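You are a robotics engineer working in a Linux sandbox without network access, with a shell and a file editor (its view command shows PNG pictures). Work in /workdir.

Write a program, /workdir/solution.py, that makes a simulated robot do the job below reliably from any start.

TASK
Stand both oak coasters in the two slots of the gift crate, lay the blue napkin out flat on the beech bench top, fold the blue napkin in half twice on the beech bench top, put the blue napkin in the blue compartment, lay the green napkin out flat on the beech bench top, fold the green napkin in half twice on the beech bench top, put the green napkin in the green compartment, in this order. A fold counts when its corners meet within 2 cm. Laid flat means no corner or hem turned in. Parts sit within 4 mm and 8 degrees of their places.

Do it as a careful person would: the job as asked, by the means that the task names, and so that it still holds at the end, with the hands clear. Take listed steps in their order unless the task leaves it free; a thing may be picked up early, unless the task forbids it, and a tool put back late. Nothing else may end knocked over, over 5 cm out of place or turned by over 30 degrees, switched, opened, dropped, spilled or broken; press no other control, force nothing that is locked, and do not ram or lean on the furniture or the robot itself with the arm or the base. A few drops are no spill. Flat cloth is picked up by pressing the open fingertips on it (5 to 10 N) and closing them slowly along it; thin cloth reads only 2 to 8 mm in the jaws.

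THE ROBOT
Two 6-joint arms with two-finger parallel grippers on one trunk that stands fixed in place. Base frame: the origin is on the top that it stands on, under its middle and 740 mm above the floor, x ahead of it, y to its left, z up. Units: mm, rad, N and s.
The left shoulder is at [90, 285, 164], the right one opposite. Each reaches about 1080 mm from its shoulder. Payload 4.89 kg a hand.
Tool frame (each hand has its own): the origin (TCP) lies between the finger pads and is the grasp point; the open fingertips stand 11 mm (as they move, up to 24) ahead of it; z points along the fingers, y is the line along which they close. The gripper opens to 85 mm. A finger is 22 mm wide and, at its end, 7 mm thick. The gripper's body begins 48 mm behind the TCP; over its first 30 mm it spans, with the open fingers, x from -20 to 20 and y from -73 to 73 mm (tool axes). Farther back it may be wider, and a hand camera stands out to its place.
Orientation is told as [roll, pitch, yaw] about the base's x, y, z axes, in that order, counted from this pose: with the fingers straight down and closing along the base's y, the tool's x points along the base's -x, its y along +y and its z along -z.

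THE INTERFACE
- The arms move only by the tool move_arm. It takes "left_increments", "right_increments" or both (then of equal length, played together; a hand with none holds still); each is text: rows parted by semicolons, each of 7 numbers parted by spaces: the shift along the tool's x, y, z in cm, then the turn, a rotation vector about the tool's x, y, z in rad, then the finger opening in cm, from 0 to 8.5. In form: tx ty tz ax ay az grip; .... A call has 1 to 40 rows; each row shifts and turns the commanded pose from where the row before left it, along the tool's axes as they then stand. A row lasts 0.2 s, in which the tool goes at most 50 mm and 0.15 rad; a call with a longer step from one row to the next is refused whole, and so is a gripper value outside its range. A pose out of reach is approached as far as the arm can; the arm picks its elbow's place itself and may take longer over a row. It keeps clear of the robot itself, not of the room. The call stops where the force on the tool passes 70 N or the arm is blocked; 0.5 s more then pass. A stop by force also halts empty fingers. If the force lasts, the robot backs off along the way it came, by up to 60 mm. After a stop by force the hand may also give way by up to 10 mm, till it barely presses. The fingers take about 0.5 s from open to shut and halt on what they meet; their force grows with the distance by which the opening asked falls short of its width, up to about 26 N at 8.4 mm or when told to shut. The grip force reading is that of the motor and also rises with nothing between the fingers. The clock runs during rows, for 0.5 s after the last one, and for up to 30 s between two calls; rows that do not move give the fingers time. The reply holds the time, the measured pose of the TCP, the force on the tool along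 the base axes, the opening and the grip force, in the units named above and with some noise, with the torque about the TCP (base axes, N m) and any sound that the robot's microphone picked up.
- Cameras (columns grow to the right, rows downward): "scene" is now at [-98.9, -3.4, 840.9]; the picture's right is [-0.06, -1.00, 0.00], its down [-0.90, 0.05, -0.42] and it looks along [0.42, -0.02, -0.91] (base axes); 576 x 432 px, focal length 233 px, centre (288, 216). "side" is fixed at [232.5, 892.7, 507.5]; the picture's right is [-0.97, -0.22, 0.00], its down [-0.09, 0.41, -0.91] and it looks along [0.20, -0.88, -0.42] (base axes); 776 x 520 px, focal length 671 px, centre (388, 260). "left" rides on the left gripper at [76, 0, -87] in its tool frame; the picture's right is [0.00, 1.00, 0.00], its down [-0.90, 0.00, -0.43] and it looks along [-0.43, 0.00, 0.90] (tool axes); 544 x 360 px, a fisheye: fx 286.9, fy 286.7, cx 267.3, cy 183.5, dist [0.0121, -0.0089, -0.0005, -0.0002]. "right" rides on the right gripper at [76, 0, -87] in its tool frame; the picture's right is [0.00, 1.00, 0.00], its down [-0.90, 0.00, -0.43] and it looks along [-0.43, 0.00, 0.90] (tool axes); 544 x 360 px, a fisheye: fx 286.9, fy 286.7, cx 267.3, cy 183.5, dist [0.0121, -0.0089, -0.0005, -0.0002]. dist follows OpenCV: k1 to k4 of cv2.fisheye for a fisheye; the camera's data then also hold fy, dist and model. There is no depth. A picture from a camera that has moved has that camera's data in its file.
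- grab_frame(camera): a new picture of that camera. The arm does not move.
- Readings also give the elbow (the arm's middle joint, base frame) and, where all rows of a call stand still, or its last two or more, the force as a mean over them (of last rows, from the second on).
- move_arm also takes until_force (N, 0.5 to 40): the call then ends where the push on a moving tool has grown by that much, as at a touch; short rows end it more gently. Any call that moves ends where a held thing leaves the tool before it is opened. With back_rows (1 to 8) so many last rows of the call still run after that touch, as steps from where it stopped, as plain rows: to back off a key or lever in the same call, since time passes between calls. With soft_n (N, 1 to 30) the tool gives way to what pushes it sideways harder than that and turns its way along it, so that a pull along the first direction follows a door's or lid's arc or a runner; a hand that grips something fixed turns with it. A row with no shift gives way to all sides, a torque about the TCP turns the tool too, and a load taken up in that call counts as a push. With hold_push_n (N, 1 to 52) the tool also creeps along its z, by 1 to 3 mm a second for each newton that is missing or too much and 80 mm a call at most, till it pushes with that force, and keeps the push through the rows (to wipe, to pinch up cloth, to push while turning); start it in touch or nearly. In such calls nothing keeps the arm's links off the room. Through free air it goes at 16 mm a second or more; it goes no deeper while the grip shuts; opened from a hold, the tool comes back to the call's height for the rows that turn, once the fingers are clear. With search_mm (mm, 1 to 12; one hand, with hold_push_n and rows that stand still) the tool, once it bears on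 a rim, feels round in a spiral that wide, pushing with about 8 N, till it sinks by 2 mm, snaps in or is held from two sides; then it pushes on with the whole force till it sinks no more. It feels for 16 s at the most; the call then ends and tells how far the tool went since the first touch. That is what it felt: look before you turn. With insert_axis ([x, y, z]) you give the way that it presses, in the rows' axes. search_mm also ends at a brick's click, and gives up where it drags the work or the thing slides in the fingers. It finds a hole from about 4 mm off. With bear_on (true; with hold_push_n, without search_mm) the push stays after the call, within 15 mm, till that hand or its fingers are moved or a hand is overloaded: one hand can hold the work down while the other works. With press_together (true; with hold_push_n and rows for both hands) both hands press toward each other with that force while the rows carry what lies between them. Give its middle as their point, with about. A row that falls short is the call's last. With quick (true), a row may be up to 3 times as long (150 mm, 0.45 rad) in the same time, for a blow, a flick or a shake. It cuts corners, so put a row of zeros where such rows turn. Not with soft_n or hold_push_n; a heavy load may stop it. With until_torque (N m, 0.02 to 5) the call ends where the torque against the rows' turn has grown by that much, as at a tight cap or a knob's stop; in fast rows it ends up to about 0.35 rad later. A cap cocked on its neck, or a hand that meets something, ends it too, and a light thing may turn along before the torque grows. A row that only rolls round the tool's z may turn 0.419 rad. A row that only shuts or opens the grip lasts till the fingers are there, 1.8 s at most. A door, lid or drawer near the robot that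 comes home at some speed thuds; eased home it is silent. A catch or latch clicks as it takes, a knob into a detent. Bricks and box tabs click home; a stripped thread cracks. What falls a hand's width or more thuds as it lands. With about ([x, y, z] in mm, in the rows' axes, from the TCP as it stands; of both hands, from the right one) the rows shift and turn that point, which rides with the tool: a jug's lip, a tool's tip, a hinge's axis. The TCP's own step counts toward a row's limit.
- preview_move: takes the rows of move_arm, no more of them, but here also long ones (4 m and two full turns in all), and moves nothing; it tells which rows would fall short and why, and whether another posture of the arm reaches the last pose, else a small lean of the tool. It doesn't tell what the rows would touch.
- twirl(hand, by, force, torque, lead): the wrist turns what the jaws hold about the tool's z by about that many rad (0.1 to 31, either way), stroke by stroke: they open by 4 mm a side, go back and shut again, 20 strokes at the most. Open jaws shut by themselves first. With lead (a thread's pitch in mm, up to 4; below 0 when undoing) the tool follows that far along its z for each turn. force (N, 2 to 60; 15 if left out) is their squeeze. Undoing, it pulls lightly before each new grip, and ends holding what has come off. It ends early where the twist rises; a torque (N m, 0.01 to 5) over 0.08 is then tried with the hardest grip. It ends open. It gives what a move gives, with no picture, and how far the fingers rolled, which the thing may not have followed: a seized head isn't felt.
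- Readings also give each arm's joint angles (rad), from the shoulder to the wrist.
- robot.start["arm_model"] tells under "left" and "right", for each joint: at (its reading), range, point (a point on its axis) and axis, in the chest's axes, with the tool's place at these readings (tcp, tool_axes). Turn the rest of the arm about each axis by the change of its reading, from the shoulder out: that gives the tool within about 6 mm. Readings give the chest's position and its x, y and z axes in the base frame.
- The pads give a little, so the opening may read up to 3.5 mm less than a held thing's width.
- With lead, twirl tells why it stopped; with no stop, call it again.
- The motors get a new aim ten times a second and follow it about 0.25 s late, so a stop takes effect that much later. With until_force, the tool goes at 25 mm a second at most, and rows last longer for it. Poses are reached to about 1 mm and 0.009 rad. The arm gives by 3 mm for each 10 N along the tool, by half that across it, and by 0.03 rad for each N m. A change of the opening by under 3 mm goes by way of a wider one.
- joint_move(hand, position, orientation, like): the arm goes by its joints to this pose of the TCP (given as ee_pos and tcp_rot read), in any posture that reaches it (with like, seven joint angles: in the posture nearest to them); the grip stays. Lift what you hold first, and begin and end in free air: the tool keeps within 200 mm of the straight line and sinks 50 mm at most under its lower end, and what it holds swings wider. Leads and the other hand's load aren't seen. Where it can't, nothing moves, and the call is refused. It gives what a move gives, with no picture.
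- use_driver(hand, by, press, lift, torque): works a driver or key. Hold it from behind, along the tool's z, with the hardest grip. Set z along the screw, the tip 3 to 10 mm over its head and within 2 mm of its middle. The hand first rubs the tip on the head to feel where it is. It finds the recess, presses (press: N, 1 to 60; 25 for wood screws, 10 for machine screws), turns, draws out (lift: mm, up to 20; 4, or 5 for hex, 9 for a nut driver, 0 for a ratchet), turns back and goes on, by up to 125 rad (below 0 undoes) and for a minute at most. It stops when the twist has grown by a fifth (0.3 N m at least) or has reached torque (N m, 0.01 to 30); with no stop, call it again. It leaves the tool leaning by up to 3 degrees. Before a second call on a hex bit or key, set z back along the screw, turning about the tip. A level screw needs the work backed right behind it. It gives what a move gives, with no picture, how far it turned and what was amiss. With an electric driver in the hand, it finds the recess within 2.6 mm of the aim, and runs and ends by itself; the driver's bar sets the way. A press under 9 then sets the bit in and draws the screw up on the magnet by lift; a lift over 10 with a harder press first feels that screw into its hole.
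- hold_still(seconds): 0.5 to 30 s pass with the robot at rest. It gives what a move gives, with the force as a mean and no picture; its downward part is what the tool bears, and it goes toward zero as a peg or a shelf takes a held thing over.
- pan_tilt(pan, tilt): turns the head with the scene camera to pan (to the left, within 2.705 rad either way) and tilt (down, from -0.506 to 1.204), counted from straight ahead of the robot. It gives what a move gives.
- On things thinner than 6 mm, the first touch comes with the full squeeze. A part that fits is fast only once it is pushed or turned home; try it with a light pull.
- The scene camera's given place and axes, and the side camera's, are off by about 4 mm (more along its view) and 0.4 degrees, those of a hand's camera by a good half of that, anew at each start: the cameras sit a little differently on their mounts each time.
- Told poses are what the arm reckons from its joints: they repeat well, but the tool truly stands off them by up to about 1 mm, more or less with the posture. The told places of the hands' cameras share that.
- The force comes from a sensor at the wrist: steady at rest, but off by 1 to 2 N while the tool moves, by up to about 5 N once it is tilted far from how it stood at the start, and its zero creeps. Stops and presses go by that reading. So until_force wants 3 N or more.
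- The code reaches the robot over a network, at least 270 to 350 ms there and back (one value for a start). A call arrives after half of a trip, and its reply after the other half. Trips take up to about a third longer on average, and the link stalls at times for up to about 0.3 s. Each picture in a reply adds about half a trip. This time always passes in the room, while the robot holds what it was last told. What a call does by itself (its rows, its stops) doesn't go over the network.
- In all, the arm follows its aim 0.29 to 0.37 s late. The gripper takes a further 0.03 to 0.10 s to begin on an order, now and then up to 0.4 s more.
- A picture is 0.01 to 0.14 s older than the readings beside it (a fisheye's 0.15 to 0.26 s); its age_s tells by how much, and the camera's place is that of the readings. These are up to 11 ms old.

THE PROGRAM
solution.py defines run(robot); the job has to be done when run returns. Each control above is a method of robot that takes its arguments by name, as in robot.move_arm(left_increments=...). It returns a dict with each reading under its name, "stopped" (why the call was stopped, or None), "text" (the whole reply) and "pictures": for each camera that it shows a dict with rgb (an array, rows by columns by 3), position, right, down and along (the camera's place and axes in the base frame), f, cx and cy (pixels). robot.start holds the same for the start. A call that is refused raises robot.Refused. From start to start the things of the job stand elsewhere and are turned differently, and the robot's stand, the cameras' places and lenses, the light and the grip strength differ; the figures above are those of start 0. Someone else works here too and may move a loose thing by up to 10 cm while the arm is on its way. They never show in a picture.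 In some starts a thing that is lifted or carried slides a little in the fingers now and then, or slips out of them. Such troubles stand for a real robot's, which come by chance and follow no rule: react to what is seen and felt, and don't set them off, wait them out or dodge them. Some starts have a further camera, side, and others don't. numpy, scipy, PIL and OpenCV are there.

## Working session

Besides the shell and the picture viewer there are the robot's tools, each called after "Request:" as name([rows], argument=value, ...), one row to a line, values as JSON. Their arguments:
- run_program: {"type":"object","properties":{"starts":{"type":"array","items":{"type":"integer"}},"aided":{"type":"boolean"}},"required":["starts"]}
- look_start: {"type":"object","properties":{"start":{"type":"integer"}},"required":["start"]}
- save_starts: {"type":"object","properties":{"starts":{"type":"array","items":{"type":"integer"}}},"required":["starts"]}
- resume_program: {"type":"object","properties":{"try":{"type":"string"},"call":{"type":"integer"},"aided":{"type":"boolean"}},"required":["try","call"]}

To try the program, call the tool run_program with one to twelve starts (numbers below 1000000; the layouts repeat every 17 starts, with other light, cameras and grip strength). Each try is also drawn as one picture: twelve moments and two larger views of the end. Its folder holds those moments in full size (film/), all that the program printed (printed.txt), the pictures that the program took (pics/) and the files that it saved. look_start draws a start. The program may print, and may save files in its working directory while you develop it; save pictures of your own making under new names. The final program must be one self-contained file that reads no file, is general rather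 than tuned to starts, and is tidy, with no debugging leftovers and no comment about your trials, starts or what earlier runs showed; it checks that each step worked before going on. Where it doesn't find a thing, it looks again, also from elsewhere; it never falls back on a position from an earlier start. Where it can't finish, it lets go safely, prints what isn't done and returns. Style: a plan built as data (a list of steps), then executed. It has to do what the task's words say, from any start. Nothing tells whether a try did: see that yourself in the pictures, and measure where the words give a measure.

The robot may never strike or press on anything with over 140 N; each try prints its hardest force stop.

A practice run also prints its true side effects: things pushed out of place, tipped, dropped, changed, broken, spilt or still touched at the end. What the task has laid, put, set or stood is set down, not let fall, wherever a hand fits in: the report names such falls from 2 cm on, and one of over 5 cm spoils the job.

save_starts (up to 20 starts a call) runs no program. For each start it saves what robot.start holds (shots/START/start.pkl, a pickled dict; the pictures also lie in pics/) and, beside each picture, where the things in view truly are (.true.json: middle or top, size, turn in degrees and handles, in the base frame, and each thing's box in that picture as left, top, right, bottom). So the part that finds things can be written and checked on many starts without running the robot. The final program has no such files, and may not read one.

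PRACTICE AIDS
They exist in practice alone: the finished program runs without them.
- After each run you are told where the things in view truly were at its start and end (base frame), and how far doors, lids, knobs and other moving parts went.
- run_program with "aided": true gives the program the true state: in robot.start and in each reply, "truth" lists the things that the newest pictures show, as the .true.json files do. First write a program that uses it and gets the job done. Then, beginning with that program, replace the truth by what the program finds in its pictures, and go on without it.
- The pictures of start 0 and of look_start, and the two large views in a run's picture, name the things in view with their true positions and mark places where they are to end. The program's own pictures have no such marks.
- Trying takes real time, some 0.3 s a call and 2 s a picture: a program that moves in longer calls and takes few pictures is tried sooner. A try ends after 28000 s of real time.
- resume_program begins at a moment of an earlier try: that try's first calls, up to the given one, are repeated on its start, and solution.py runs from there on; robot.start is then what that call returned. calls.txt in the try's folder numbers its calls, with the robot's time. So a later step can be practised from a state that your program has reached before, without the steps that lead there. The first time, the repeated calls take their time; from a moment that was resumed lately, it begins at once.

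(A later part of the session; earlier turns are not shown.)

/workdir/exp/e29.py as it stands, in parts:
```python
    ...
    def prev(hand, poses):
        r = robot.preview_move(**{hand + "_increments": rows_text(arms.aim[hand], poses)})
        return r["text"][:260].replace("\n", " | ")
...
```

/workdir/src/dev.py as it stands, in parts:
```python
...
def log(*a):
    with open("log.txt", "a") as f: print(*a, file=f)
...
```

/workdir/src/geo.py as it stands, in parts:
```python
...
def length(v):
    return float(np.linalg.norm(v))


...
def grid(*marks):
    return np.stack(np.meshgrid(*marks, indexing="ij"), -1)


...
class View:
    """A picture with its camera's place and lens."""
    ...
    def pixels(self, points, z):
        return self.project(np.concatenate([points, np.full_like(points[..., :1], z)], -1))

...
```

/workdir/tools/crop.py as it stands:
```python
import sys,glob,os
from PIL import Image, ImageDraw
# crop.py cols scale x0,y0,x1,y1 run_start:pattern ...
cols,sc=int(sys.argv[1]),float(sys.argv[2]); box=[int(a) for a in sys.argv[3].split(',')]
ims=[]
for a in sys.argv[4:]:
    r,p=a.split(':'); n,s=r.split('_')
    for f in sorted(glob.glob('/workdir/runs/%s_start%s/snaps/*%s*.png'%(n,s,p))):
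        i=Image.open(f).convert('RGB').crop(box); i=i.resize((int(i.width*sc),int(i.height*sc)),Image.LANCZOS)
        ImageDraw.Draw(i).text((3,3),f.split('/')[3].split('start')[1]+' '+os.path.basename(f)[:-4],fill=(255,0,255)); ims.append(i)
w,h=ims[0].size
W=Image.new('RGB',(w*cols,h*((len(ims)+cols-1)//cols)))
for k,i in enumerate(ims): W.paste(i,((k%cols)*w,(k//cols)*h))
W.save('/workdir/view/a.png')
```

View /workdir/view/a.png

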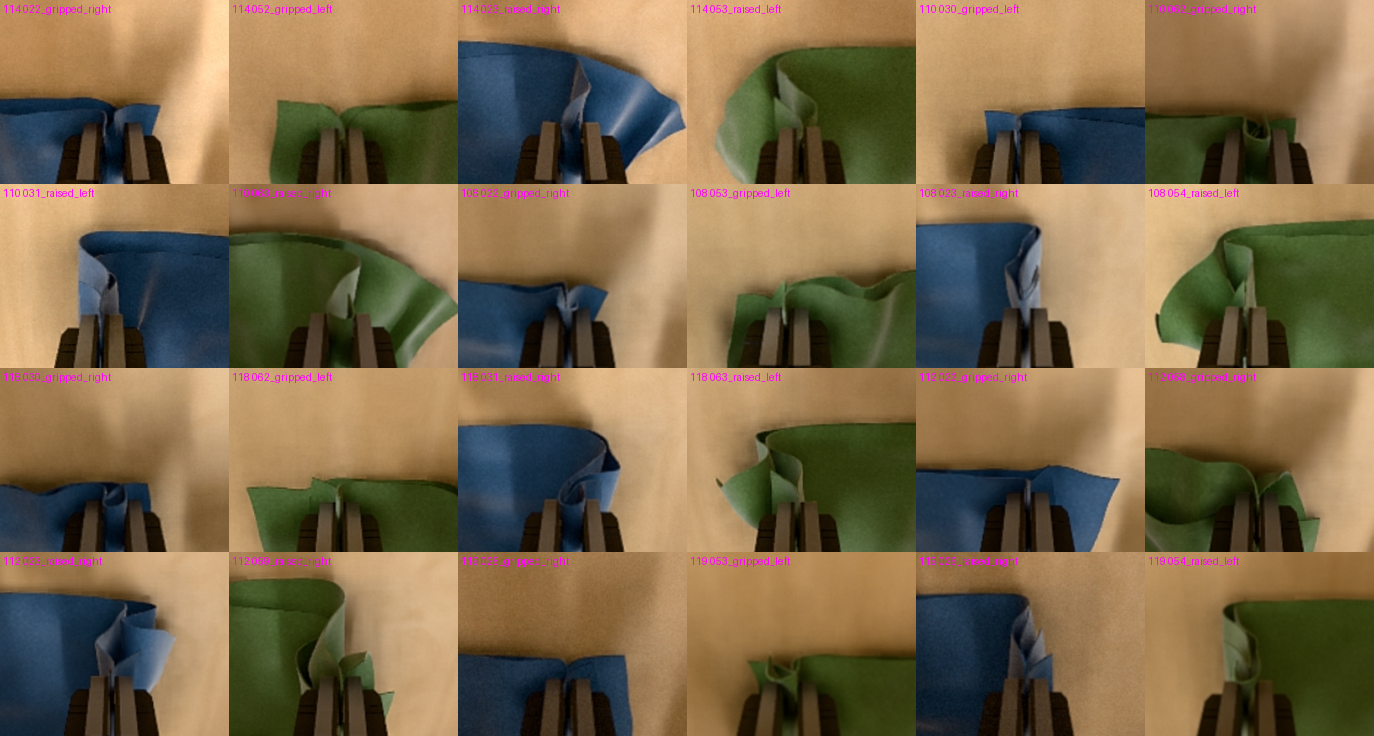

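```bash
cd /workdir; ls -d runs/04[3-8]* | tr '\n' ' '; cat src/sight.py; python3 tools/crop.py 2 1 0,0,544,360 049_113:002_ 049_117:002_
```

```text
runs/043_start88 runs/044_start88 runs/045_start88 runs/046_start88 runs/047_start100 runs/047_start101 runs/047_start102 runs/047_start103 runs/047_start104 runs/047_start105 runs/047_start106 runs/047_start107 runs/047_start96 runs/047_start97 runs/047_start98 runs/047_start99 runs/048_start103 from geo import *  #src
# ---------------------------------------------------------------- seeing cloth

def log_colours(view):
    """Brightness, redness and blueness as logarithms, counted from those of the bench."""
    r, g, b = cv2.split(np.log(cv2.GaussianBlur(view.rgb.astype(np.float32), (0, 0), 0.6) + 4))
    colours = np.dstack([g, r - g, b - g])
    wood = colours[(r - b > 0.35) & (r - b < 1.0) & (r - g > 0.1) & (r - g < 0.36) & (g > np.percentile(g, 40))]
    return colours - np.median(wood if len(wood) > 500 else colours.reshape(-1, 3), axis=0)


def colour_mask(view, colour, zoom=1):
    """Where a picture, enlarged by zoom, shows blue or green."""
    smooth = cv2.GaussianBlur(view.rgb.astype(np.float32), (0, 0), 0.7)
    r, g, b = cv2.split(cv2.resize(smooth, None, fx=zoom, fy=zoom, interpolation=cv2.INTER_LINEAR))
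    if colour == "blue":
        mask = (b > 1.1 * r + 4) & (b > 1.03 * g + 2)
    else:
        mask = (g > r + 2) & (g > 1.12 * b + 3)
    return cv2.morphologyEx(mask.astype(np.uint8), cv2.MORPH_OPEN, np.ones((3, 3), np.uint8))


def contours_of(mask):
    contours, _ = cv2.findContours(mask, cv2.RETR_EXTERNAL, cv2.CHAIN_APPROX_NONE)
    return [contour for contour in contours if len(contour) > 40]


# A convex corner of an outline; doubt is near 0 for a crisp right angle.
Corner = namedtuple("Corner", "index tip inward doubt")


class Outline:
    """The edge of a cloth on the bench, counter-clockwise in steps of 2 mm."""

    def __init__(self, points):
        if cross(points, np.roll(points, -1, 0)).sum() < 0:
            points = points[::-1]
        for _ in range(2):
            points = (np.roll(points, 1, 0) + points + np.roll(points, -1, 0)) / 3
        ring = np.vstack([points, points[:1]])
        way = np.r_[0, np.cumsum(np.linalg.norm(np.diff(ring, axis=0), axis=1))]
        marks = np.arange(0, way[-1], 2.0)
        self.points = np.stack([np.interp(marks, way, ring[:, k]) for k in range(2)], 1)
        self.polygon = self.points.astype(np.float32)
        moments = cv2.moments(self.polygon)
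        self.area = moments["m00"]
        self.middle = np.array([moments["m10"], moments["m01"]]) / max(self.area, 1e-9)

    def stretch(self, first, last):
        count = len(self.points)
        return self.points[(first + np.arange((last - first) % count + 1)) % count]

    def depth(self, point):
        """How far a point lies inside (negative: outside)."""
        return cv2.pointPolygonTest(self.polygon, (float(point[0]), float(point[1])), True)

    def box(self):
        """The corners, counter-clockwise, of the smallest rectangle round it."""
        corners = cv2.boxPoints(cv2.minAreaRect(self.polygon)).astype(float)
        return corners if cross(corners[1] - corners[0], corners[2] - corners[1]) > 0 else corners[::-1]

    def quad(self):
        """The corners, counter-clockwise, where lines through its four sides meet."""
        corners = self.box()
        for _ in range(2):
            lines = []
            for a, b in sides(corners):
                along, off = (self.points - a) @ (b - a) / length(b - a) ** 2, cross(unit(b - a), self.points - a)
                side = (along > 0.14) & (along < 0.86) & (off < 35)
                if side.sum() < 8:
                    return self.box()
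                lines.append(fit_line(self.points[side])[:2])
            corners = np.array([meeting(*lines[k - 1], *lines[k]) for k in range(4)])
        return corners

    def tips(self):
        """The corners of its quad, each moved to where the edges beside it truly run."""
        corners, found = self.quad(), []
        for before, corner, after in zip(np.roll(corners, 1, 0), corners, np.roll(corners, -1, 0)):
            ways = np.array([unit(before - corner), unit(after - corner)])
            local = ((self.points - corner) @ np.linalg.pinv(ways)).T
            beside = [off[(along > 8) & (along < 32) & (np.abs(off) < 13)] for off, along in (local, local[::-1])]
            found.append(corner + [np.median(offs) if len(offs) else 0.0 for offs in beside] @ ways)
        return np.array(found)

    def dents(self, corners):
        """For each side of a quad, how far the cloth falls short of it at the worst, its corners included."""
        return np.array([max(-self.depth(point) for point in np.linspace(a, b, 15)) for a, b in sides(corners)])

    def corners(self):
        p = self.points
        back, on = np.roll(p, 9, 0) - p, np.roll(p, -9, 0) - p
        angles = np.arctan2(cross(on, back), (on * back).sum(1)) % (2 * np.pi)
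        sharpest = angles <= ndimage.minimum_filter1d(angles, 17, mode="wrap")
        found = []
        for i in np.nonzero(sharpest & (angles < np.radians(145)))[0]:
            a, u, rough_a = fit_line(self.stretch(i - 16, i - 3)[::-1])
            b, v, rough_b = fit_line(self.stretch(i + 3, i + 16))
            if abs(cross(u, v)) > 0.2:
                meet = meeting(a, u, b, v)
                blunt = np.linalg.norm(self.stretch(i - 4, i + 4) - meet, axis=1).min()
                skew = abs(np.degrees(np.arccos(u @ v)) - 88)
                doubt = skew / 12 + (max(blunt - 2, 0) + 2 * (rough_a + rough_b)) / 2.5
                found.append(Corner(i, meet if blunt < 6 else p[i], unit(u + v), doubt))
        return found

    def hems(self):
        """Stretches from corner to corner that may be a whole hem, each with the doubt that it is one."""
        corners, found = self.corners(), []
        for a in corners:
            for b in corners:
                span = length(b.tip - a.tip)
                if SIDE - 55 < span < SIDE + 13:
                    bow = np.abs(cross(unit(b.tip - a.tip), self.stretch(a.index, b.index) - a.tip)).max()
                    better, worse = sorted([a.doubt, b.doubt])
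                    found.append((better + min(worse, 6) / 2 + bow / 8 + max(SIDE - 5 - span, 0) / 15, a.tip, b.tip))
        return found


def patches(view, mask, colour, z):
    """Outlines of the parts of a colour mask, at twice the picture's size, that lie at height z; teal is not blue."""
    blueness, found = log_colours(view)[..., 2], []
    for contour in contours_of(mask):
        filled = cv2.drawContours(np.zeros_like(mask), [contour], 0, 1, -1)[::2, ::2] > 0
        points = view.on_level((contour[:, 0] - 0.5) / 2, z)
        if filled.any() and np.abs(points).max() < 1200 and (colour != "blue" or np.median(blueness[filled]) > 0.41):
            found.append(Outline(points))
    return [outline for outline in found if outline.area > 2500]


def silhouette(view, backdrop, colour):
    """Where a hanging napkin may be: its colour, or, as grazing light bleaches it, a change from the backdrop."""
    rows, columns = np.indices(view.rgb.shape[:2])
    source = backdrop.project(view.pos + 1500 * view.rays(np.stack([columns, rows], -1))).astype(np.float32)
    before = cv2.remap(backdrop.rgb, source, None, cv2.INTER_LINEAR, borderMode=cv2.BORDER_REPLICATE)
    before, now = (np.log(cv2.GaussianBlur(rgb.astype(np.float32), (0, 0), 0.7) + 12) for rgb in (before, view.rgb))
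    coloured = colour_mask(view, colour) > 0
    now -= np.median((now - before)[~coloured & (before.max(-1) < np.log(250))], axis=0)
    near = np.ones((3, 3), np.uint8)
    change = np.maximum(cv2.erode(before, near) - now, now - cv2.dilate(before, near)).max(-1)
    changed = (change > 0.16) & (ndimage.distance_transform_edt(~coloured) < 45)
    mask = cv2.morphologyEx((changed | coloured).astype(np.uint8), cv2.MORPH_CLOSE, np.ones((5, 7), np.uint8))
    return cv2.dilate(mask, np.ones((3, 9), np.uint8))


def carve(shots):
    """The points that all silhouettes allow, counted from the hold and in axes that turn with the holding hand."""
    span = np.arange(-135.0, 136.0, 3.0)
    cells = grid(span, span, -np.arange(90.0, 360.0, 3.0))
    points = cells.reshape(-1, 3)
    left = np.arange(len(points))
    for view, mask, hold, yaw in shots:
        pixels = np.round(view.project(hold + points[left] @ spin(yaw).T)).astype(int)
        pixels = np.clip(pixels, 0, np.array(mask.shape[::-1]) - 1)
        left = left[mask[pixels[:, 1], pixels[:, 0]] > 0]
    solid = np.zeros(len(points), bool)
    solid[left] = True
    labels, count = ndimage.label(solid.reshape(cells.shape[:3]), np.ones((3, 3, 3)))
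    return points[labels.ravel() == 1 + np.bincount(labels.ravel())[1:].argmax()] if count else points[:0]


# ---------------------------------------------------------------- seeing the crate and the coasters

def mirrored(*boxes):
    """Boxes (x, y, length, width, weight) together with their mirror images in both axes."""
    return [(sx * x, sy * y, *rest) for x, y, *rest in boxes for sx in (1, -1) for sy in (1, -1)]


FLOOR_PATTERN = [box for colour, own in (("green", np.array([1, 0])), ("blue", np.array([0, 1]))) for box in (
    (0, COMPARTMENT_Y[colour], 150, 150, own / 150 ** 2), (0, COMPARTMENT_Y[colour], 220, 216, -own / 220 ** 2 / 2))]
BLOCK_PATTERN = mirrored((65.5, SLOT_Y, 37, 11.7, 1 / 1200), (65.5, SLOT_Y, 47, 21.7, -1 / 2830),
                         (87, 110, 6, 160, -1 / 4800), (87, 110, 14, 160, 1 / 11200))
EDGE_PATTERN = [(-2.5, 0, 86, 10, 1.6 / 860), (-2.5, 0, 98, 22, -0.6 / 860)]  # its far chamfer is out of sight


def draw_pattern(boxes, half, cell):
    """The sum of weighted boxes as an array that is centred on the origin."""
    marks = [np.arange(-n, n + 1) * cell for n in np.ceil(half / cell)]
    pattern = 0.0
    for x, y, long, wide, weight in boxes:
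        cover = [np.clip((size / 2 - np.abs(m - mid)) / cell + 0.5, 0, 1)
                 for m, mid, size in zip(marks, (x, y), (long, wide))]
        pattern = pattern + np.outer(*cover)[..., None] * np.atleast_1d(weight) * cell ** 2
    return pattern.astype(np.float32)


def peak(values, index):
    """The place of a maximum between samples."""
    if not 0 < index < len(values) - 1:
        return float(index)
    before, top, after = values[index - 1:index + 2]
    return index + 0.5 * (before - after) / min(before - 2 * top + after, -1e-9)


def match(view, image, boxes, z, guess, reach, turns, cell):
    """The place near a guess at which a pattern of boxes at height z fits an image best."""
    half = np.max([(abs(x) + long / 2, abs(y) + wide / 2) for x, y, long, wide, _ in boxes], axis=0)
    pattern = draw_pattern(boxes, half, cell)
    steps = np.ceil(np.broadcast_to(reach, 2) / cell)
    points = grid(*[np.arange(-n, n + 1) * cell for n in np.ceil(half / cell) + steps])
    found = []
    for turn in turns:
        frame = Place(guess.middle, guess.yaw + turn)
        scores = cv2.matchTemplate(view.sample(image, frame.at(points), z), pattern, cv2.TM_CCORR)
        i, j = np.unravel_index(scores.argmax(), scores.shape)
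        shift = (np.array([peak(scores[:, j], i), peak(scores[i], j)]) - steps) * cell
        found.append(Place(frame.at(shift), frame.yaw, float(scores[i, j])))
    scores = np.array([place.score for place in found])
    best = found[scores.argmax()]
    turn = np.interp(peak(scores, scores.argmax()), range(len(turns)), turns)
    return Place(best.middle, guess.yaw + turn, best.score)


def spot_crate(view, guess, reach, turns):
    """The crate's rough place, by the colours of its two compartments."""
    floors = np.dstack([colour_mask(view, colour) for colour in ("green", "blue")]).astype(np.float32)
    return match(view, floors, FLOOR_PATTERN, (RIM_TOP + FLOOR_TOP) / 2, guess, reach, turns, 5.0)


def measure_crate(view, guess):
    """The crate's exact place, by the pale blocks at the ends of its slots and by its dark rim."""
    brightness = np.clip(log_colours(view)[..., 0], -0.9, 0.0)
    rough = match(view, brightness, BLOCK_PATTERN, RIM_TOP, guess, (25, 11), degrees_within(9, 1.5), 1.5)
    return match(view, brightness, BLOCK_PATTERN, RIM_TOP, rough, 3, degrees_within(1.2, 0.4), 0.5)


def find_edge(view, likeness, guess, reach, turns):
    """The top edge of an upright coaster, given how much each pixel looks like it."""
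    rough = match(view, likeness, EDGE_PATTERN, COASTER_TOP, guess, reach, turns, 2.5)
    return match(view, likeness, EDGE_PATTERN, COASTER_TOP, rough, 6, degrees_within(6, 1.5), 0.8)
```

View /workdir/view/a.png

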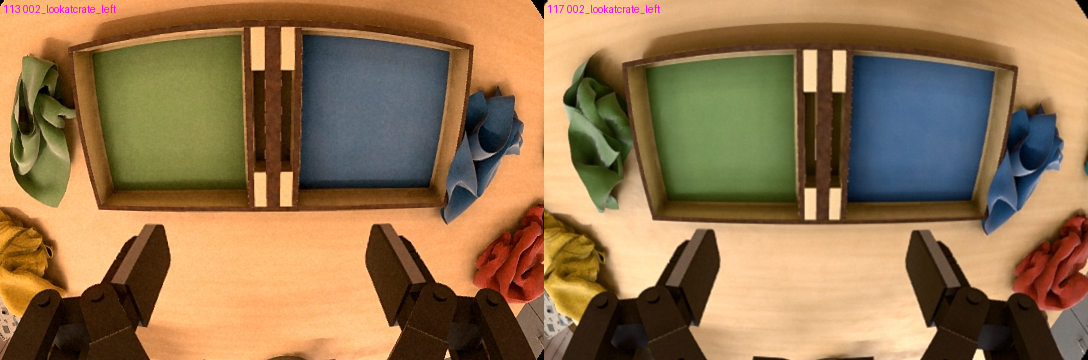

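```bash
cd /workdir; cat src/geo.py
```

```text
"""Packs the gift crate: two coasters into its slots, two napkins laid out, folded twice and put away.

Lengths are in mm and angles in rad, in the robot's base frame.
"""
import re
from collections import namedtuple
from functools import partial

import cv2
import numpy as np
from scipy import ndimage
from scipy.spatial.transform import Rotation

SIDE = 250.0  # of a napkin
CRATE = np.array([90.0, 198.0])  # half its length and width
COMPARTMENT = 84.0  # half its side
COMPARTMENT_Y = {"green": 108.0, "blue": -108.0}
SLOT_Y = 12.25
RIM_TOP, FLOOR_TOP = 36.0, 6.0
COASTER_TOP = 98.0  # as it stands in its holder
WORK_SPOT = np.array([230.0, 0.0])  # the stretch of bench before the crate that both hands reach
UP = np.array([0.0, 0.0, 1.0])


class Trouble(Exception):
    """A step did not go as planned."""


# ---------------------------------------------------------------- geometry

def length(v):
    return float(np.linalg.norm(v))


def unit(v):
    return v / max(length(v), 1e-9)


def heading(angle):
    return np.array([np.cos(angle), np.sin(angle)])


def bearing(v):
    return float(np.arctan2(v[1], v[0]))


def left_of(v):
    return np.array([-v[1], v[0]])


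def cross(a, b):
    return a[..., 0] * b[..., 1] - a[..., 1] * b[..., 0]


def nearest_angle(angle, middle, period=2 * np.pi):
    return (angle - middle + period / 2) % period - period / 2 + middle


def spin(angle):
    return Rotation.from_euler("z", angle).as_matrix()


def degrees_within(most, step):
    return np.radians(np.arange(-most, most + step / 2, step))


def grid(*marks):
    return np.stack(np.meshgrid(*marks, indexing="ij"), -1)


def meeting(a, u, b, v):
    """Where the line through a along u meets that through b along v."""
    return a + u * cross(b - a, v) / (cross(u, v) or 1e-9)


def fit_line(points):
    """A point on the best line, its direction from the first point to the last, and the scatter about it."""
    middle = points.mean(0)
    _, spread, axes = np.linalg.svd(points - middle, full_matrices=False)
    return middle, axes[0] * np.sign(axes[0] @ (points[-1] - points[0]) + 1e-9), spread[-1] / np.sqrt(len(points))


def sides(corners):
    return list(zip(corners, np.roll(corners, -1, 0)))


def side_lengths(corners):
    return np.array([length(b - a) for a, b in sides(corners)])


def facing(corners, way):
    """The corners in an order that begins with the two of the side that faces that way."""
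    return np.roll(corners, -int(np.argmax([(a + b) @ way for a, b in sides(corners)])), 0)


class Place:
    """A middle and a turn on the bench; score tells how well a picture bore it out."""

    def __init__(self, middle, yaw, score=0.0):
        self.middle, self.yaw, self.score = np.array(middle, float), float(yaw), score
        self.axes = np.array([heading(yaw), left_of(heading(yaw))])

    def at(self, points):
        return self.middle + np.asarray(points, float) @ self.axes

    def local(self, points):
        return (np.asarray(points, float) - self.middle) @ self.axes.T

    def clearance(self, points, half):
        """How far the nearest of the points stays outside a box that is centred here."""
        return (np.abs(self.local(points)) - half).max(-1).min()


class View:
    """A picture with its camera's place and lens."""

    def __init__(self, picture):
        self.rgb = np.ascontiguousarray(picture["rgb"])
        self.pos = np.array(picture["position"], float)
        u, _, vt = np.linalg.svd(np.array([picture["right"], picture["down"], picture["along"]], float))
        self.axes = u @ vt
        self.f = np.array([picture["f"], picture.get("fy", picture["f"])], float)
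        self.c = np.array([picture["cx"], picture["cy"]], float)
        self.dist = np.array(picture["dist"], float) if picture.get("model") == "fisheye" else None

    def bend(self, theta):
        t2, k = theta * theta, self.dist
        return theta * (1 + t2 * (k[0] + t2 * (k[1] + t2 * (k[2] + t2 * k[3]))))

    def project(self, points):
        q = (np.asarray(points, float) - self.pos) @ self.axes.T
        if self.dist is None:
            xy = q[..., :2] / np.maximum(q[..., 2:], 1e-3)
        else:
            r = np.maximum(np.linalg.norm(q[..., :2], axis=-1, keepdims=True), 1e-9)
            xy = q[..., :2] / r * self.bend(np.minimum(np.arctan2(r, q[..., 2:]), 1.5))
        return xy * self.f + self.c

    def rays(self, pixels):
        xy = (np.asarray(pixels, float) - self.c) / self.f
        if self.dist is None:
            d = np.concatenate([xy, np.ones_like(xy[..., :1])], -1)
        else:
            r = np.maximum(np.linalg.norm(xy, axis=-1, keepdims=True), 1e-9)
            theta = r.copy()
            for _ in range(6):
                theta += r - self.bend(theta)
            d = np.concatenate([xy / r * np.sin(theta), np.cos(theta)], -1)
        d = d @ self.axes
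        return d / np.linalg.norm(d, axis=-1, keepdims=True)

    def on_level(self, pixels, z):
        """The points of the level z that these pixels show."""
        d = self.rays(pixels)
        return (self.pos + d * ((z - self.pos[2]) / np.minimum(d[..., 2:], -1e-3)))[..., :2]

    def pixels(self, points, z):
        return self.project(np.concatenate([points, np.full_like(points[..., :1], z)], -1))

    def sample(self, image, points, z):
        """An image's values at a grid of points on the level z; zero where the camera does not see them."""
        return cv2.remap(image, self.pixels(points, z).astype(np.float32), None, cv2.INTER_LINEAR)

    def blank(self, image, place, half, levels, zoom=1):
        """Clears the part of an image, enlarged by zoom, that shows a box."""
        points = place.at(grid(*[np.linspace(-h, h, 9) for h in half]).reshape(-1, 2))
        pixels = np.concatenate([self.pixels(points, z) for z in levels])
        cv2.fillConvexPoly(image, cv2.convexHull(np.round(pixels * zoom).astype(np.int32)), 0)
```

```bash
cd /workdir; python3 - <<'E'
import glob,numpy as np,cv2
from PIL import Image
def wood(rgb):
    l=np.log(rgb[::3,::3].reshape(-1,3).astype(np.float32)+4)
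    c=l[:,[0,2]]-l[:,1:2]
    sel=(c[:,0]>0.02)&(c[:,1]<-0.08)&(l[:,1]>np.percentile(l[:,1],40))&(rgb[::3,::3].reshape(-1,3).max(1)<252)
    return np.r_[np.median(c[sel],0),np.exp(np.median(l[sel,1])),sel.mean()]
for d in sorted(glob.glob('runs/04[79]_*')+glob.glob('runs/04[02]_*')):
    out=d[5:].replace('_start','/')
    for cam in ('scene','left','right'):
        fs=[f for f in sorted(glob.glob(d+'/snaps/*_%s.png'%cam)) if 'lookat' in f or 'search' in f]
        if not fs: continue
        w=np.array([wood(np.array(Image.open(f).convert('RGB'))) for f in fs[:12]])
        out+=' %s %.2f %.2f g%.0f(±%.2f)'%(cam[0],*np.median(w,0)[:3],w[:,:2].std(0).max())
    print(out)
E
```

```text
040/56 s 0.13 -0.14 g159(±0.00) l 0.22 -0.35 g148(±0.01) r 0.25 -0.38 g148(±0.00)
040/57 s 0.12 -0.17 g172(±0.00) l 0.24 -0.42 g162(±0.01) r 0.22 -0.36 g154(±0.00)
040/58 s 0.19 -0.28 g163(±0.00) l 0.20 -0.35 g154(±0.01) r 0.19 -0.34 g166(±0.00)
040/59 s 0.11 -0.15 g155(±0.00) l 0.20 -0.37 g165(±0.01) r 0.21 -0.35 g167(±0.00)
040/60 s 0.14 -0.14 g180(±0.00) l 0.24 -0.32 g178(±0.01) r 0.18 -0.30 g177(±0.00)
040/61 s 0.19 -0.28 g152(±0.00) l 0.22 -0.28 g153(±0.01) r 0.23 -0.29 g152(±0.00)
040/62 s 0.13 -0.14 g177(±0.00) l 0.21 -0.34 g167(±0.01) r 0.23 -0.35 g183(±0.01)
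040/63 s 0.19 -0.16 g167(±0.00) l 0.23 -0.35 g143(±0.01) r 0.21 -0.33 g158(±0.00)
040/64 s 0.13 -0.14 g175(±0.00) l 0.20 -0.33 g186(±0.01) r 0.17 -0.30 g184(±0.00)
040/65 s 0.16 -0.14 g175(±0.00) l 0.24 -0.36 g163(±0.01) r 0.22 -0.31 g172(±0.00)
040/66 s 0.13 -0.14 g155(±0.00) l 0.25 -0.39 g136(±0.01) r 0.22 -0.35 g169(±0.01)
040/67 s 0.18 -0.14 g148(±0.00) l 0.25 -0.36 g172(±0.01) r 0.23 -0.32 g179(±0.00)
042/84 s 0.21 -0.19 g175(±0.00) l 0.24 -0.33 g176(±0.01) r 0.22 -0.29 g176(±0.00)
042/85 s 0.17 -0.17 g165(±0.00) l 0.23 -0.37 g158(±0.01) r 0.23 -0.36 g158(±0.00)
042/86 s 0.15 -0.24 g139(±0.00) l 0.18 -0.31 g163(±0.01) r 0.20 -0.29 g168(±0.00)
042/87 s 0.14 -0.16 g148(±0.00) l 0.24 -0.39 g143(±0.01) r 0.17 -0.32 g165(±0.00)
042/88 s 0.22 -0.19 g185(±0.00) l 0.22 -0.38 g188(±0.01) r 0.23 -0.35 g189(±0.01)
042/89 s 0.17 -0.16 g165(±0.00) l 0.21 -0.36 g190(±0.01) r 0.21 -0.33 g168(±0.00)
042/90 s 0.12 -0.13 g162(±0.00) l 0.25 -0.41 g178(±0.01) r 0.21 -0.33 g168(±0.00)
042/91 s 0.21 -0.27 g180(±0.00) l 0.19 -0.28 g192(±0.01) r 0.18 -0.26 g193(±0.00)
042/92 s 0.18 -0.27 g142(±0.00) l 0.25 -0.35 g152(±0.01) r 0.24 -0.34 g171(±0.00)
042/93 s 0.17 -0.25 g186(±0.00) l 0.16 -0.26 g192(±0.01) r 0.15 -0.26 g190(±0.00)
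042/94 s 0.12 -0.14 g202(±0.00) l 0.18 -0.31 g190(±0.01) r 0.14 -0.27 g185(±0.00)
042/95 s 0.19 -0.14 g187(±0.00) l 0.25 -0.30 g181(±0.01) r 0.27 -0.31 g187(±0.00)
047/100 s 0.16 -0.25 g147(±0.00) l 0.21 -0.28 g160(±0.01) r 0.19 -0.26 g137(±0.00)
047/101 s 0.21 -0.22 g152(±0.00) l 0.29 -0.48 g163(±0.01) r 0.22 -0.41 g160(±0.00)
047/102 s 0.15 -0.23 g176(±0.00) l 0.23 -0.32 g188(±0.02) r 0.24 -0.28 g193(±0.00)
047/103 s 0.16 -0.16 g182(±0.00) l 0.27 -0.36 g182(±0.01) r 0.24 -0.30 g179(±0.00)
047/104 s 0.15 -0.16 g188(±0.00) l 0.23 -0.35 g184(±0.01) r 0.20 -0.33 g187(±0.01)
047/105 s 0.17 -0.27 g174(±0.00) l 0.20 -0.31 g182(±0.01) r 0.20 -0.30 g176(±0.00)
047/106 s 0.18 -0.26 g173(±0.00) l 0.19 -0.29 g178(±0.01) r 0.19 -0.27 g180(±0.00)
047/107 s 0.14 -0.12 g205(±0.00) l 0.23 -0.36 g180(±0.01) r 0.22 -0.35 g189(±0.00)
047/96 s 0.13 -0.15 g161(±0.00) l 0.24 -0.40 g146(±0.01) r 0.25 -0.36 g141(±0.00)
047/97 s 0.18 -0.19 g151(±0.00) l 0.21 -0.38 g179(±0.01) r 0.18 -0.34 g157(±0.00)
047/98 s 0.18 -0.23 g166(±0.00) l 0.23 -0.38 g182(±0.01) r 0.22 -0.36 g158(±0.00)
047/99 s 0.19 -0.18 g181(±0.00) l 0.26 -0.38 g163(±0.01) r 0.26 -0.37 g183(±0.01)
049/108 s 0.15 -0.15 g196(±0.00) l 0.18 -0.31 g198(±0.01) r 0.19 -0.30 g179(±0.00)
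049/109 s 0.15 -0.15 g182(±0.00) l 0.23 -0.34 g176(±0.01) r 0.15 -0.29 g192(±0.00)
049/110 s 0.18 -0.18 g174(±0.00) l 0.21 -0.33 g188(±0.01) r 0.22 -0.30 g168(±0.00)
049/111 s 0.16 -0.27 g165(±0.00) l 0.17 -0.29 g174(±0.01) r 0.16 -0.29 g203(±0.00)
049/112 s 0.18 -0.28 g164(±0.00) l 0.24 -0.35 g165(±0.01) r 0.21 -0.33 g173(±0.00)
049/113 s 0.16 -0.18 g145(±0.01) l 0.38 -0.49 g152(±0.01)
049/114 s 0.19 -0.14 g181(±0.00) l 0.24 -0.36 g181(±0.01) r 0.24 -0.34 g183(±0.01)
049/115 s 0.14 -0.14 g175(±0.00) l 0.25 -0.34 g180(±0.01) r 0.21 -0.33 g190(±0.00)
049/116 s 0.18 -0.18 g155(±0.00) l 0.29 -0.40 g157(±0.01) r 0.23 -0.34 g153(±0.00)
049/117 s 0.16 -0.23 g149(±0.00) l 0.23 -0.34 g182(±0.01) r 0.25 -0.32 g155(±0.00)
049/118 s 0.18 -0.27 g158(±0.00) l 0.21 -0.33 g176(±0.01) r 0.21 -0.33 g183(±0.00)
049/119 s 0.18 -0.18 g138(±0.00) l 0.25 -0.43 g162(±0.01) r 0.25 -0.38 g146(±0.00)
```

```bash
cd /workdir; cat > tools/packets.py <<'E'
import sys,glob,json,os,re,numpy as np,cv2,pickle
from PIL import Image, ImageDraw
sys.path.insert(0,'/workdir/src')
from geo import *
# dataset of top views of folded napkins: packets(kind) -> list of (name, View, colour, true corners, truth)
def load(f):
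    j=json.load(open(f[:-3]+'json')); j['rgb']=np.array(Image.open(f).convert('RGB')); return j
def packets(kind,runs=('047','049')):
    out=[]
    for run in runs:
      for d in sorted(glob.glob('/workdir/runs/%s_*'%run),key=lambda d:int(d.split('start')[1])):
        acts=[(l[4:].split(' napkin t')[0].split(' t ')[0],int(l.split()[-1])) for l in open(d+'/log.txt') if l.startswith('ACT')]
        last={}
        for f in sorted(glob.glob(d+'/snaps/*_lookat*.png')):
            j=json.load(open(f[:-3]+'json')); prev=[a for a in acts if a[1]<j['call']]
            if not prev: continue
            t=[t for t in j.get('truth') or [] if t['name']==j['colour']]
            if not t: continue
            k={'fold':'half','fold again':'turned','iron':'quarter','settle':'quarter','bend_back':'quarter','put':'stowed'}.get(prev[-1][0],prev[-1][0])
            if k==kind and (kind!='stowed' or 'crate' in f) and (prev[-1] not in last or last[prev[-1]][2]==j['colour'][:-7]): last[prev[-1]]=(d.split('start')[1]+j['colour'][0]+prev[-1][0][0],f,j['colour'][:-7],np.array(t[0]['own_corners'],float),t[0])
        out+=list(last.values())
    return out
def gap(c,dims=3): return max(length((p-q)[:dims]) for p in c for q in c)
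def tile(v,mid,size,res,z,gain,c,text):
    n=int(size/res); m=(np.arange(n)-n/2)*res
    im=cv2.remap(v.rgb,v.pixels(grid(mid[0]-m,mid[1]-m),z).astype(np.float32),None,cv2.INTER_CUBIC).astype(np.float32).sum(-1)
    g=np.median(im[n//2-n//8:n//2+n//8,n//2-n//8:n//2+n//8])
    i=Image.fromarray(np.clip(150+np.log(im/g+1e-3)*gain,0,255).astype(np.uint8)).convert('RGB'); dr=ImageDraw.Draw(i)
    for q in c:
        u,w=n/2+(mid[1]-q[1])/res,n/2+(mid[0]-q[0])/res; dr.ellipse([u-1.5,w-1.5,u+1.5,w+1.5],fill=(255,0,0))
    dr.text((2,n-12),text,fill=(0,0,200)); return i
def sheet(tiles,cols):
    w,h=tiles[0].size; W=Image.new('RGB',(w*cols,h*((len(tiles)+cols-1)//cols)))
    for k,i in enumerate(tiles): W.paste(i,((k%cols)*w,(k//cols)*h))
    W.save('/workdir/view/a.png'); print(W.size)
if __name__=='__main__':
    P=packets(sys.argv[1],sys.argv[2].split(',')); P.sort(key=lambda p:gap(p[3])); print(len(P))
    sheet([tile(View(load(f)),np.array(t['centre'][:2]),175,0.95,10.0 if sys.argv[1]=='stowed' else 4.0,350,c,'%s g%.0f/%.0f'%(n,gap(c),gap(c,2))) for n,f,col,c,t in P][:int(sys.argv[3])],8)
E
grep -h ACT runs/047_start103/log.txt | cut -c1-30 | tr '\n' ';'; python3 tools/packets.py quarter 047,049 48
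```

```text
ACT lay napkin t 36.3 call 16;ACT lay napkin t 108.9 call 46;ACT lay napkin t 156.8 call 61;ACT fold napkin t 189.8 call 7;ACT fold again napkin t 223.1 ;ACT iron napkin t 253.2 call 9;ACT iron corner napkin t 275.3;ACT put napkin t 294.3 call 11;ACT lay napkin t 340.1 call 13;ACT lay napkin t 407.6 call 16;ACT lay napkin t 448.2 call 17;ACT lay napkin t 480.9 call 19;ACT fold napkin t 499.0 call 2;ACT fold again napkin t 534.9 ;ACT iron napkin t 564.1 call 2;ACT iron corner napkin t 585.1;ACT put napkin t 604.7 call 24;59
(1472, 1104)
```

View /workdir/view/a.png

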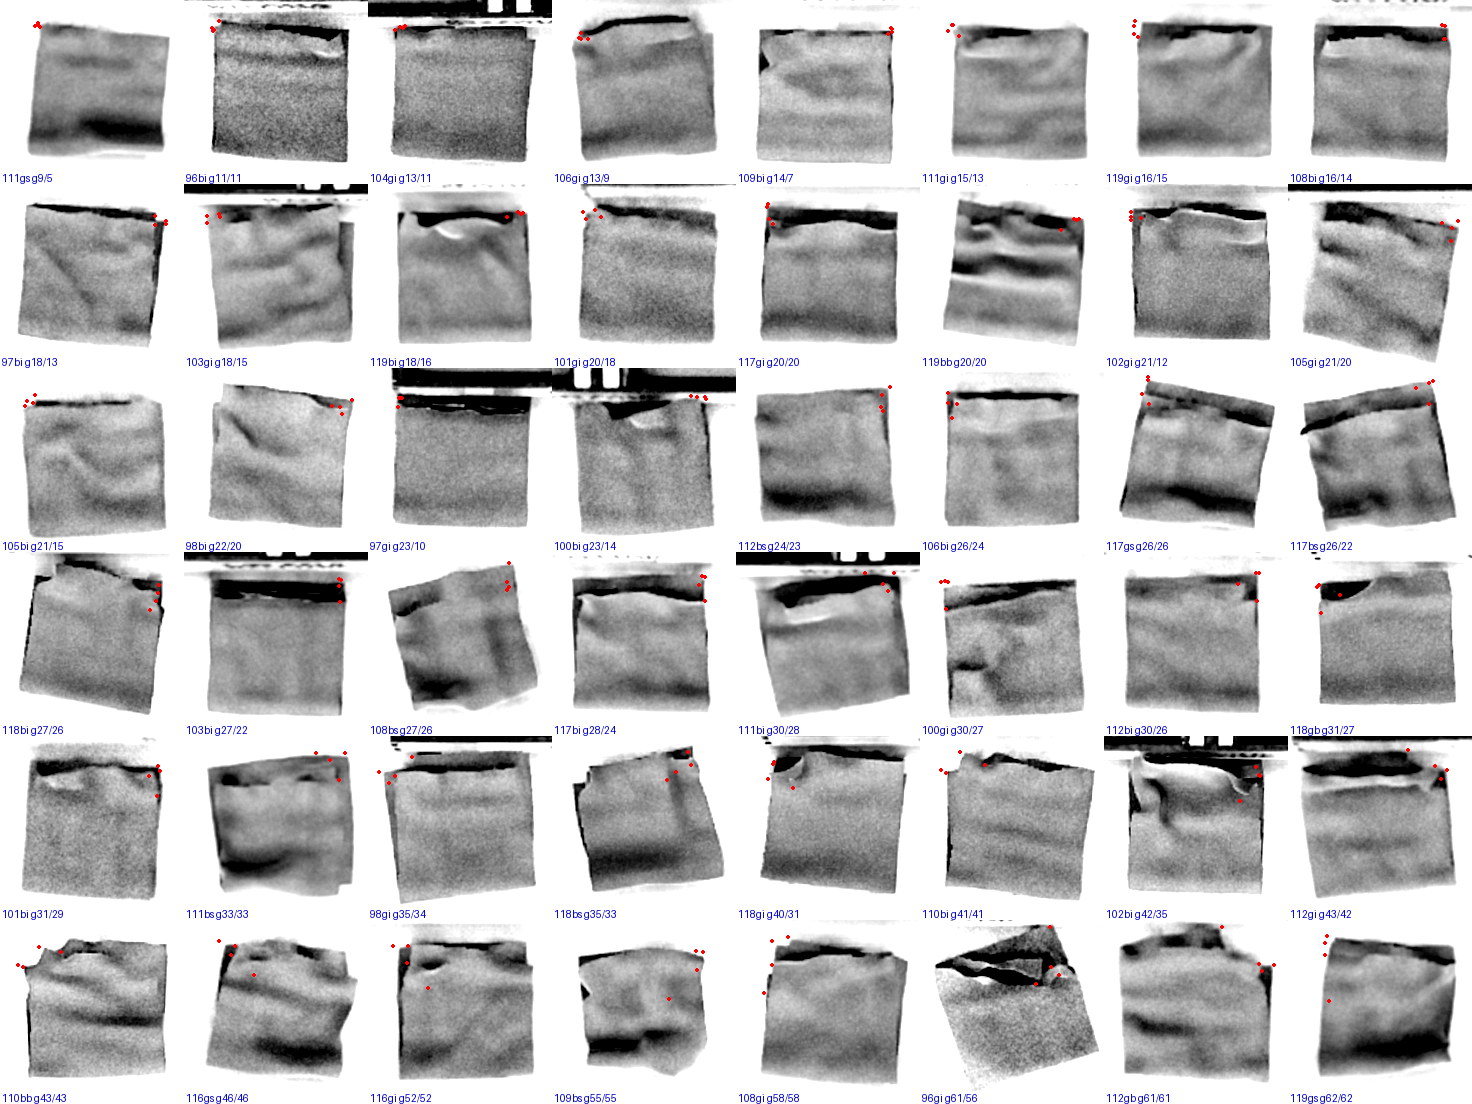

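```bash
cd /workdir; python3 - <<'E'
import glob,re
for d in sorted(glob.glob('runs/049_*'),key=lambda d:int(d.split('start')[1])):
    out='';mode=None
    for l in open(d+'/log.txt'):
        if l.startswith('VAR'):
            if out: print(out)
            out=d.split('start')[1]+l[4]+':'; on=True
        if not out: continue
        if l.startswith('ACT'):
            on=l.startswith('ACT lay')
            if on and 't0' not in out: t0=float(l.split()[4]); out+=' t0'
            if l.startswith('ACT fold napkin'): out+=' => %.0fs'%(float(l.split()[4])-t0)
        if not on: continue
        if l.startswith('tip '): out+=' SHAKE'
        elif l.startswith('take:'): out+='(%s)'%l.split()[2]
        elif l.startswith('down'): out+=' HEM'
        elif l.startswith('SMOOTH'): out+=' SM'
        elif l.startswith('STROKE'): out+=' ST'+l.split('dent ')[1].split()[0]
        elif l.startswith('seen'):
            m=re.search(r'area (\S+).*dents \[(.*?)\].*\]\],([\d.]+),',l); out+=' %s/d%.0f'%(m[1][1:] if m[1][0]=='0' else m[1],max(map(float,m[2].split()))) if m else ' ?'
        elif l.startswith('DONE'): out+=' FLAT'
        elif l.startswith(('TROUBLE','STOP','ASTRAY')): out+=' !'+l[:60].strip()
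    print(out)
E
```

```text
108b: .22/d21 t0 SHAKE(288) .83/d28 HEM .95/d4 SM .98/d4 FLAT => 149s
108g: .18/d24 t0 SHAKE(285) .51/d15 HEM .85/d15 SM .97/d6 SM .98/d5 FLAT => 180s
109b: .22/d21 t0 SHAKE(294) .46/d8 HEM .93/d9 SM .99/d5 FLAT => 160s
109g: .38/d30 t0 SHAKE(315) .76/d27 HEM .91/d21 SM .92/d17 ST17 .93/d8 ST8 .93/d8 SM .92/d9 HEM .83/d8
110b: .22/d20 t0 SHAKE(294) .60/d9 HEM .84/d6 SM .93/d11 ST11 .93/d10 ST10 .93/d9 SM .96/d10 HEM .96/d7 => 276s
110g: .18/d32 t0 SHAKE(264) .63/d27 HEM .90/d8 SM .96/d6 SM .93/d8 ST8 .94/d7 => 214s
111b: .23/d19 t0 SHAKE(297) .51/d27 HEM .97/d5 SM .99/d5 FLAT => 164s
111g: .31/d14 t0 SHAKE(309) .73/d26 HEM .91/d20 SM .96/d20 ST20 .97/d5 FLAT => 163s
112b: .22/d20 t0 SHAKE(297) .52/d21 HEM .94/d6 SM .98/d3 FLAT => 158s
112g: .21/d22 t0 SHAKE(312) .59/d43 !TROUBLE the pinch did not catch the cloth .59/d13 SHAKE(315) .64/d9 HEM .85/d16 => 258s

114b: .22/d22 t0 SHAKE(285) .68/d18 HEM .96/d5 SM .98/d4 FLAT => 165s
114g: .18/d21 t0 SHAKE(297) .65/d4 HEM .96/d7 SM .98/d8 ST8 .98/d6 FLAT => 166s
115b: .22/d21 t0 SHAKE(291) .62/d6 !TROUBLE the pinch did not catch the cloth .66/d9 SHAKE(288) .43/d108 !ASTRAY right [146.9 155.  265. ] [144.7 141.4 263.7] t: 260. HEM .47/d140 SHAKE(309) .31/d44
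116b: .22/d20 t0 SHAKE(291) .62/d5 HEM .94/d8 SM .96/d4 FLAT => 152s
116g: .18/d28 t0 SHAKE(189) .35/d24 SHAKE(327) .53/d44 HEM .88/d21 SM .91/d30 ST30 .92/d31 HEM .94/d28 => 285s
117b: .22/d20 t0 SHAKE(294) .55/d18 HEM .93/d6 SM .96/d7 FLAT => 154s
117g: .19/d26 t0 SHAKE(267) .61/d4 HEM .96/d6 SM .97/d7 FLAT => 160s
118b: .22/d20 t0 SHAKE(282) .53/d110 !STOP stopped in row 15 (right hand): the held thing left the !TROUBLE the pinch did not catch the cloth .54/d21 SHAKE(300) .53/d31 HEM .95/d9 SM .96/d9 => 264s
118g: .24/d11 t0 SHAKE(312) .64/d17 HEM .94/d14 SM .97/d19 ST19 .97/d5 SM .98/d3 FLAT => 202s
119b: .22/d20 t0 SHAKE(279) .57/d8 !STOP stopped in row 4 (right hand): the held thing left the !TROUBLE the right hand lost its hold .56/d6 !ASTRAY left [ 145.7 -155.   265. ] [ 146.  -141.4  263.7] t: HEM .89/d9 SM .94/d8 ST8 .94/d8 FLAT => 205s
119g: .17/d26 t0 SHAKE(273) .65/d23 HEM .94/d7 SM .98/d6 FLAT => 152s
```

```bash
cd /workdir; GAIN=2 python3 tools/after.py '049_start115,049_start110' 'lay' after 2.2 8 390
```

```text
(1416, 531)
```

View /workdir/view/a.png

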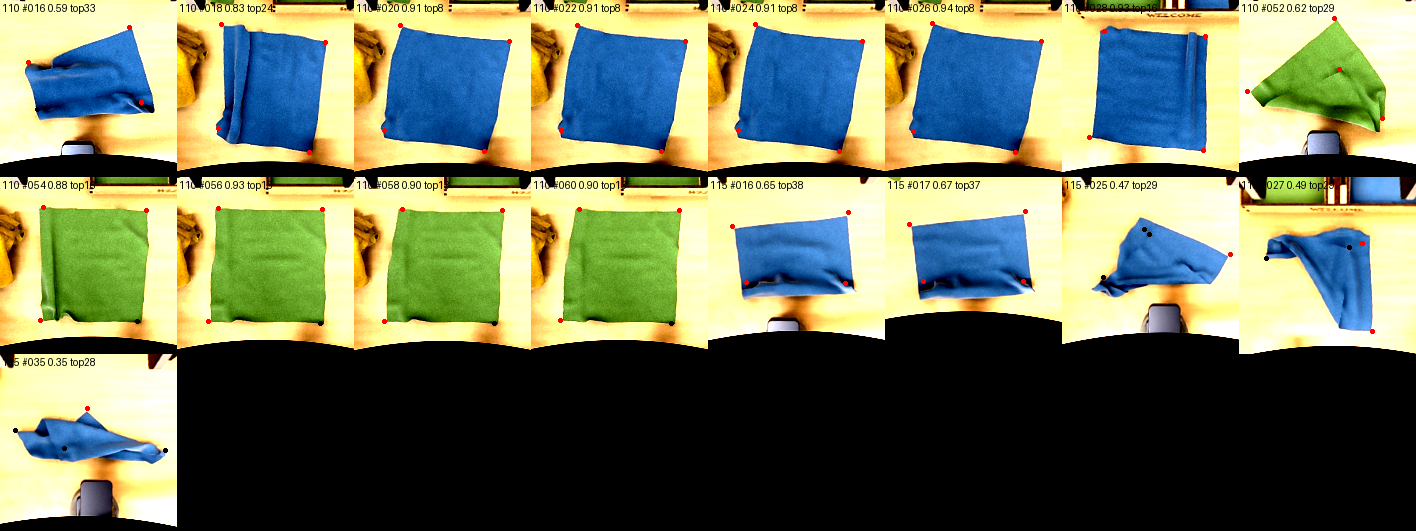

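```bash
cd /workdir; grep -h -B4 "TROUBLE" runs/049_start{112,115,118,119}/log.txt runs/047_*/log.txt | grep -E "^(pinched|STOP|TROUBLE|hems)" | sed -E 's/TRUE.*//' | cut -c1-220; echo; grep -h -A1 "^hems \[(" runs/049_*/log.txt runs/047_*/log.txt | grep pinched | sed -E 's/TRUE.*//; s/pinched t [0-9.]+//; s/\[[-0-9]+, [-0-9]+, ([0-9]+)\]/\1/g' | tr '\n' ';'
```

```text
hems [(3.2, [[175.0, -118.0], [262.0, 56.0]]), (4.8, [[103.0, 134.0], [266.0, 42.0]])]  lays 0
pinched t 470.9 R [176, -117, 26] o1.6 f[0, 0, -1] L [263, 55, 25] o0.0 f[0, 0, 2] 
TROUBLE the pinch did not catch the cloth
hems [(1.1, [[215.0, 89.0], [238.0, -115.0]])]  lays 0
pinched t 142.1 L [216, 89, 25] o1.6 f[-7, 6, 35] R [239, -114, 25] o0.0 f[1, 0, 1] 
TROUBLE the pinch did not catch the cloth
hems [(1.4, [[147.0, 118.0], [248.0, -57.0]])]  lays 0
STOP stopped in row 15 (right hand): the held thing left the tool; the commanded pose is now the measured one
pinched t 126.5 L [147, 119, 26] o1.6 f[0, 1, 1] R [248, -56, 25] o0.0 f[1, 0, 3] 
TROUBLE the pinch did not catch the cloth
hems [(4.7, [[212.0, 81.0], [216.0, -110.0]])]  lays 0
pinched t 133.6 L [212, 80, 25] o6.7 f[0, 1, 8] R [216, -111, 26] o7.7 f[-1, 0, 7] 
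STOP stopped in row 4 (right hand): the held thing left the tool; the commanded pose is now the measured one
TROUBLE the right hand lost its hold
hems [(1.4, [[153.0, -135.0], [226.0, 56.0]])]  lays 0
pinched t 521.6 R [152, -135, 25] o0.0 f[0, 1, 2] L [226, 56, 25] o2.0 f[-1, 0, 1] 
TROUBLE the pinch did not catch the cloth
STOP stopped in row 15 (right hand): the force on the tool passed its limit at 70 N (the readings are from after the stop); the commanded pose is now the measured one
TROUBLE stopped in row 15 (right hand): the force on the tool passed its limit at 70 N (the readings are from after the stop); the commanded pose is now the measured one

 L 25 o1.9 f29 R 25 o1.9 f4 ; R 26 o2.7 f15 L 26 o1.9 f1 ; L 25 o1.4 f1 R 26 o2.2 f2 ; R 25 o2.2 f1 L 25 o2.2 f1 ; R 25 o8.3 f7 L 25 o2.2 f6 ; L 25 o2.0 f2 R 25 o1.5 f8 ; R 25 o1.5 f6 L 25 o1.5 f12 ; L 25 o2.0 f0 R 25 o1.5 f10 ; L 26 o1.5 f38 R 26 o1.5 f2 ; R 26 o2.0 f0 L 26 o1.5 f2 ; L 25 o1.6 f32 R 26 o1.6 f8 ; R 26 o1.6 f[0, 0, -1] L 25 o0.0 f2 ; L 25 o1.6 f0 R 26 o1.6 f1 ; L 26 o1.6 f0 R 26 o2.0 f1 ; R 25 o1.6 f2 L 26 o1.6 f6 ; L 25 o1.6 f35 R 25 o0.0 f1 ; R 25 o1.6 f3 L 26 o2.0 f10 ; L 25 o1.6 f33 R 26 o1.9 f0 ; L 26 o1.6 f1 R 26 o1.9 f2 ; R 25 o1.9 f12 L 25 o1.9 f8 ; L 26 o2.2 f2 R 25 o2.2 f26 ; R 25 o2.2 f3 L 25 o2.2 f[1, -1, -2] ; L 25 o1.6 f38 R 25 o1.6 f1 ; R 25 o1.9 f2 L 26 o1.9 f2 ; L 25 o6.7 f8 R 26 o7.7 f7 ; L 25 o8.3 f[0, -1, -3] R 26 o1.9 f[0, 0, -1] ; R 26 o1.9 f0 L 26 o1.9 f1 ; L 26 o1.5 f0 R 26 o1.5 f2 ; R 26 o1.5 f2 L 25 o1.5 f0 ; L 26 o1.5 f24 R 25 o1.5 f47 ; L 25 o1.5 f0 R 25 o1.5 f10 ; R 25 o1.5 f8 L 25 o1.5 f2 ; L 26 o1.9 f1 R 25 o1.9 f15 ; R 26 o1.9 f1 L 26 o5.9 f6 ; L 26 o2.1 f1 R 25 o2.1 f[1, 2, -4] ; R 25 o2.1 f11 L 26 o8.0 f6 ; L 25 o2.1 f6 R 25 o2.1 f21 ; R 26 o1.6 f8 L 25 o2.1 f3 ; L 25 o2.0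 f4 R 26 o2.0 f4 ; L 25 o2.0 f13 R 26 o2.3 f6 ; L 26 o1.6 f1 R 26 o2.0 f2 ; L 26 o2.0 f1 R 26 o2.0 f1 ; L 26 o2.0 f8 R 25 o2.0 f6 ; R 25 o2.0 f19 L 26 o2.0 f2 ; L 25 o2.1 f22 R 26 o2.1 f1 ; R 26 o2.1 f1 L 27 o3.1 f6 ; L 25 o1.7 f4 R 26 o2.0 f0 ; L 26 o2.0 f0 R 26 o2.0 f0 ; R 25 o0.0 f2 L 25 o2.0 f1 ; L 25 o2.0 f1 R 26 o2.0 f2 ; L 26 o2.0 f1 R 26 o2.0 f2 ; R 26 o2.0 f1 L 26 o2.0 f3 ; L 26 o2.3 f6 R 25 o2.0 f6 ; R 25 o2.0 f13 L 26 o2.0 f3 ; R 25 o2.0 f25 L 26 o2.0 f5 ; R 25 o2.0 f5 L 26 o2.0 f1 ; R 25 o2.0 f8 L 26 o2.0 f9 ; R 26 o2.0 f1 L 26 o2.0 f5 ; L 26 o2.0 f11 R 25 o2.0 f2 ;
```

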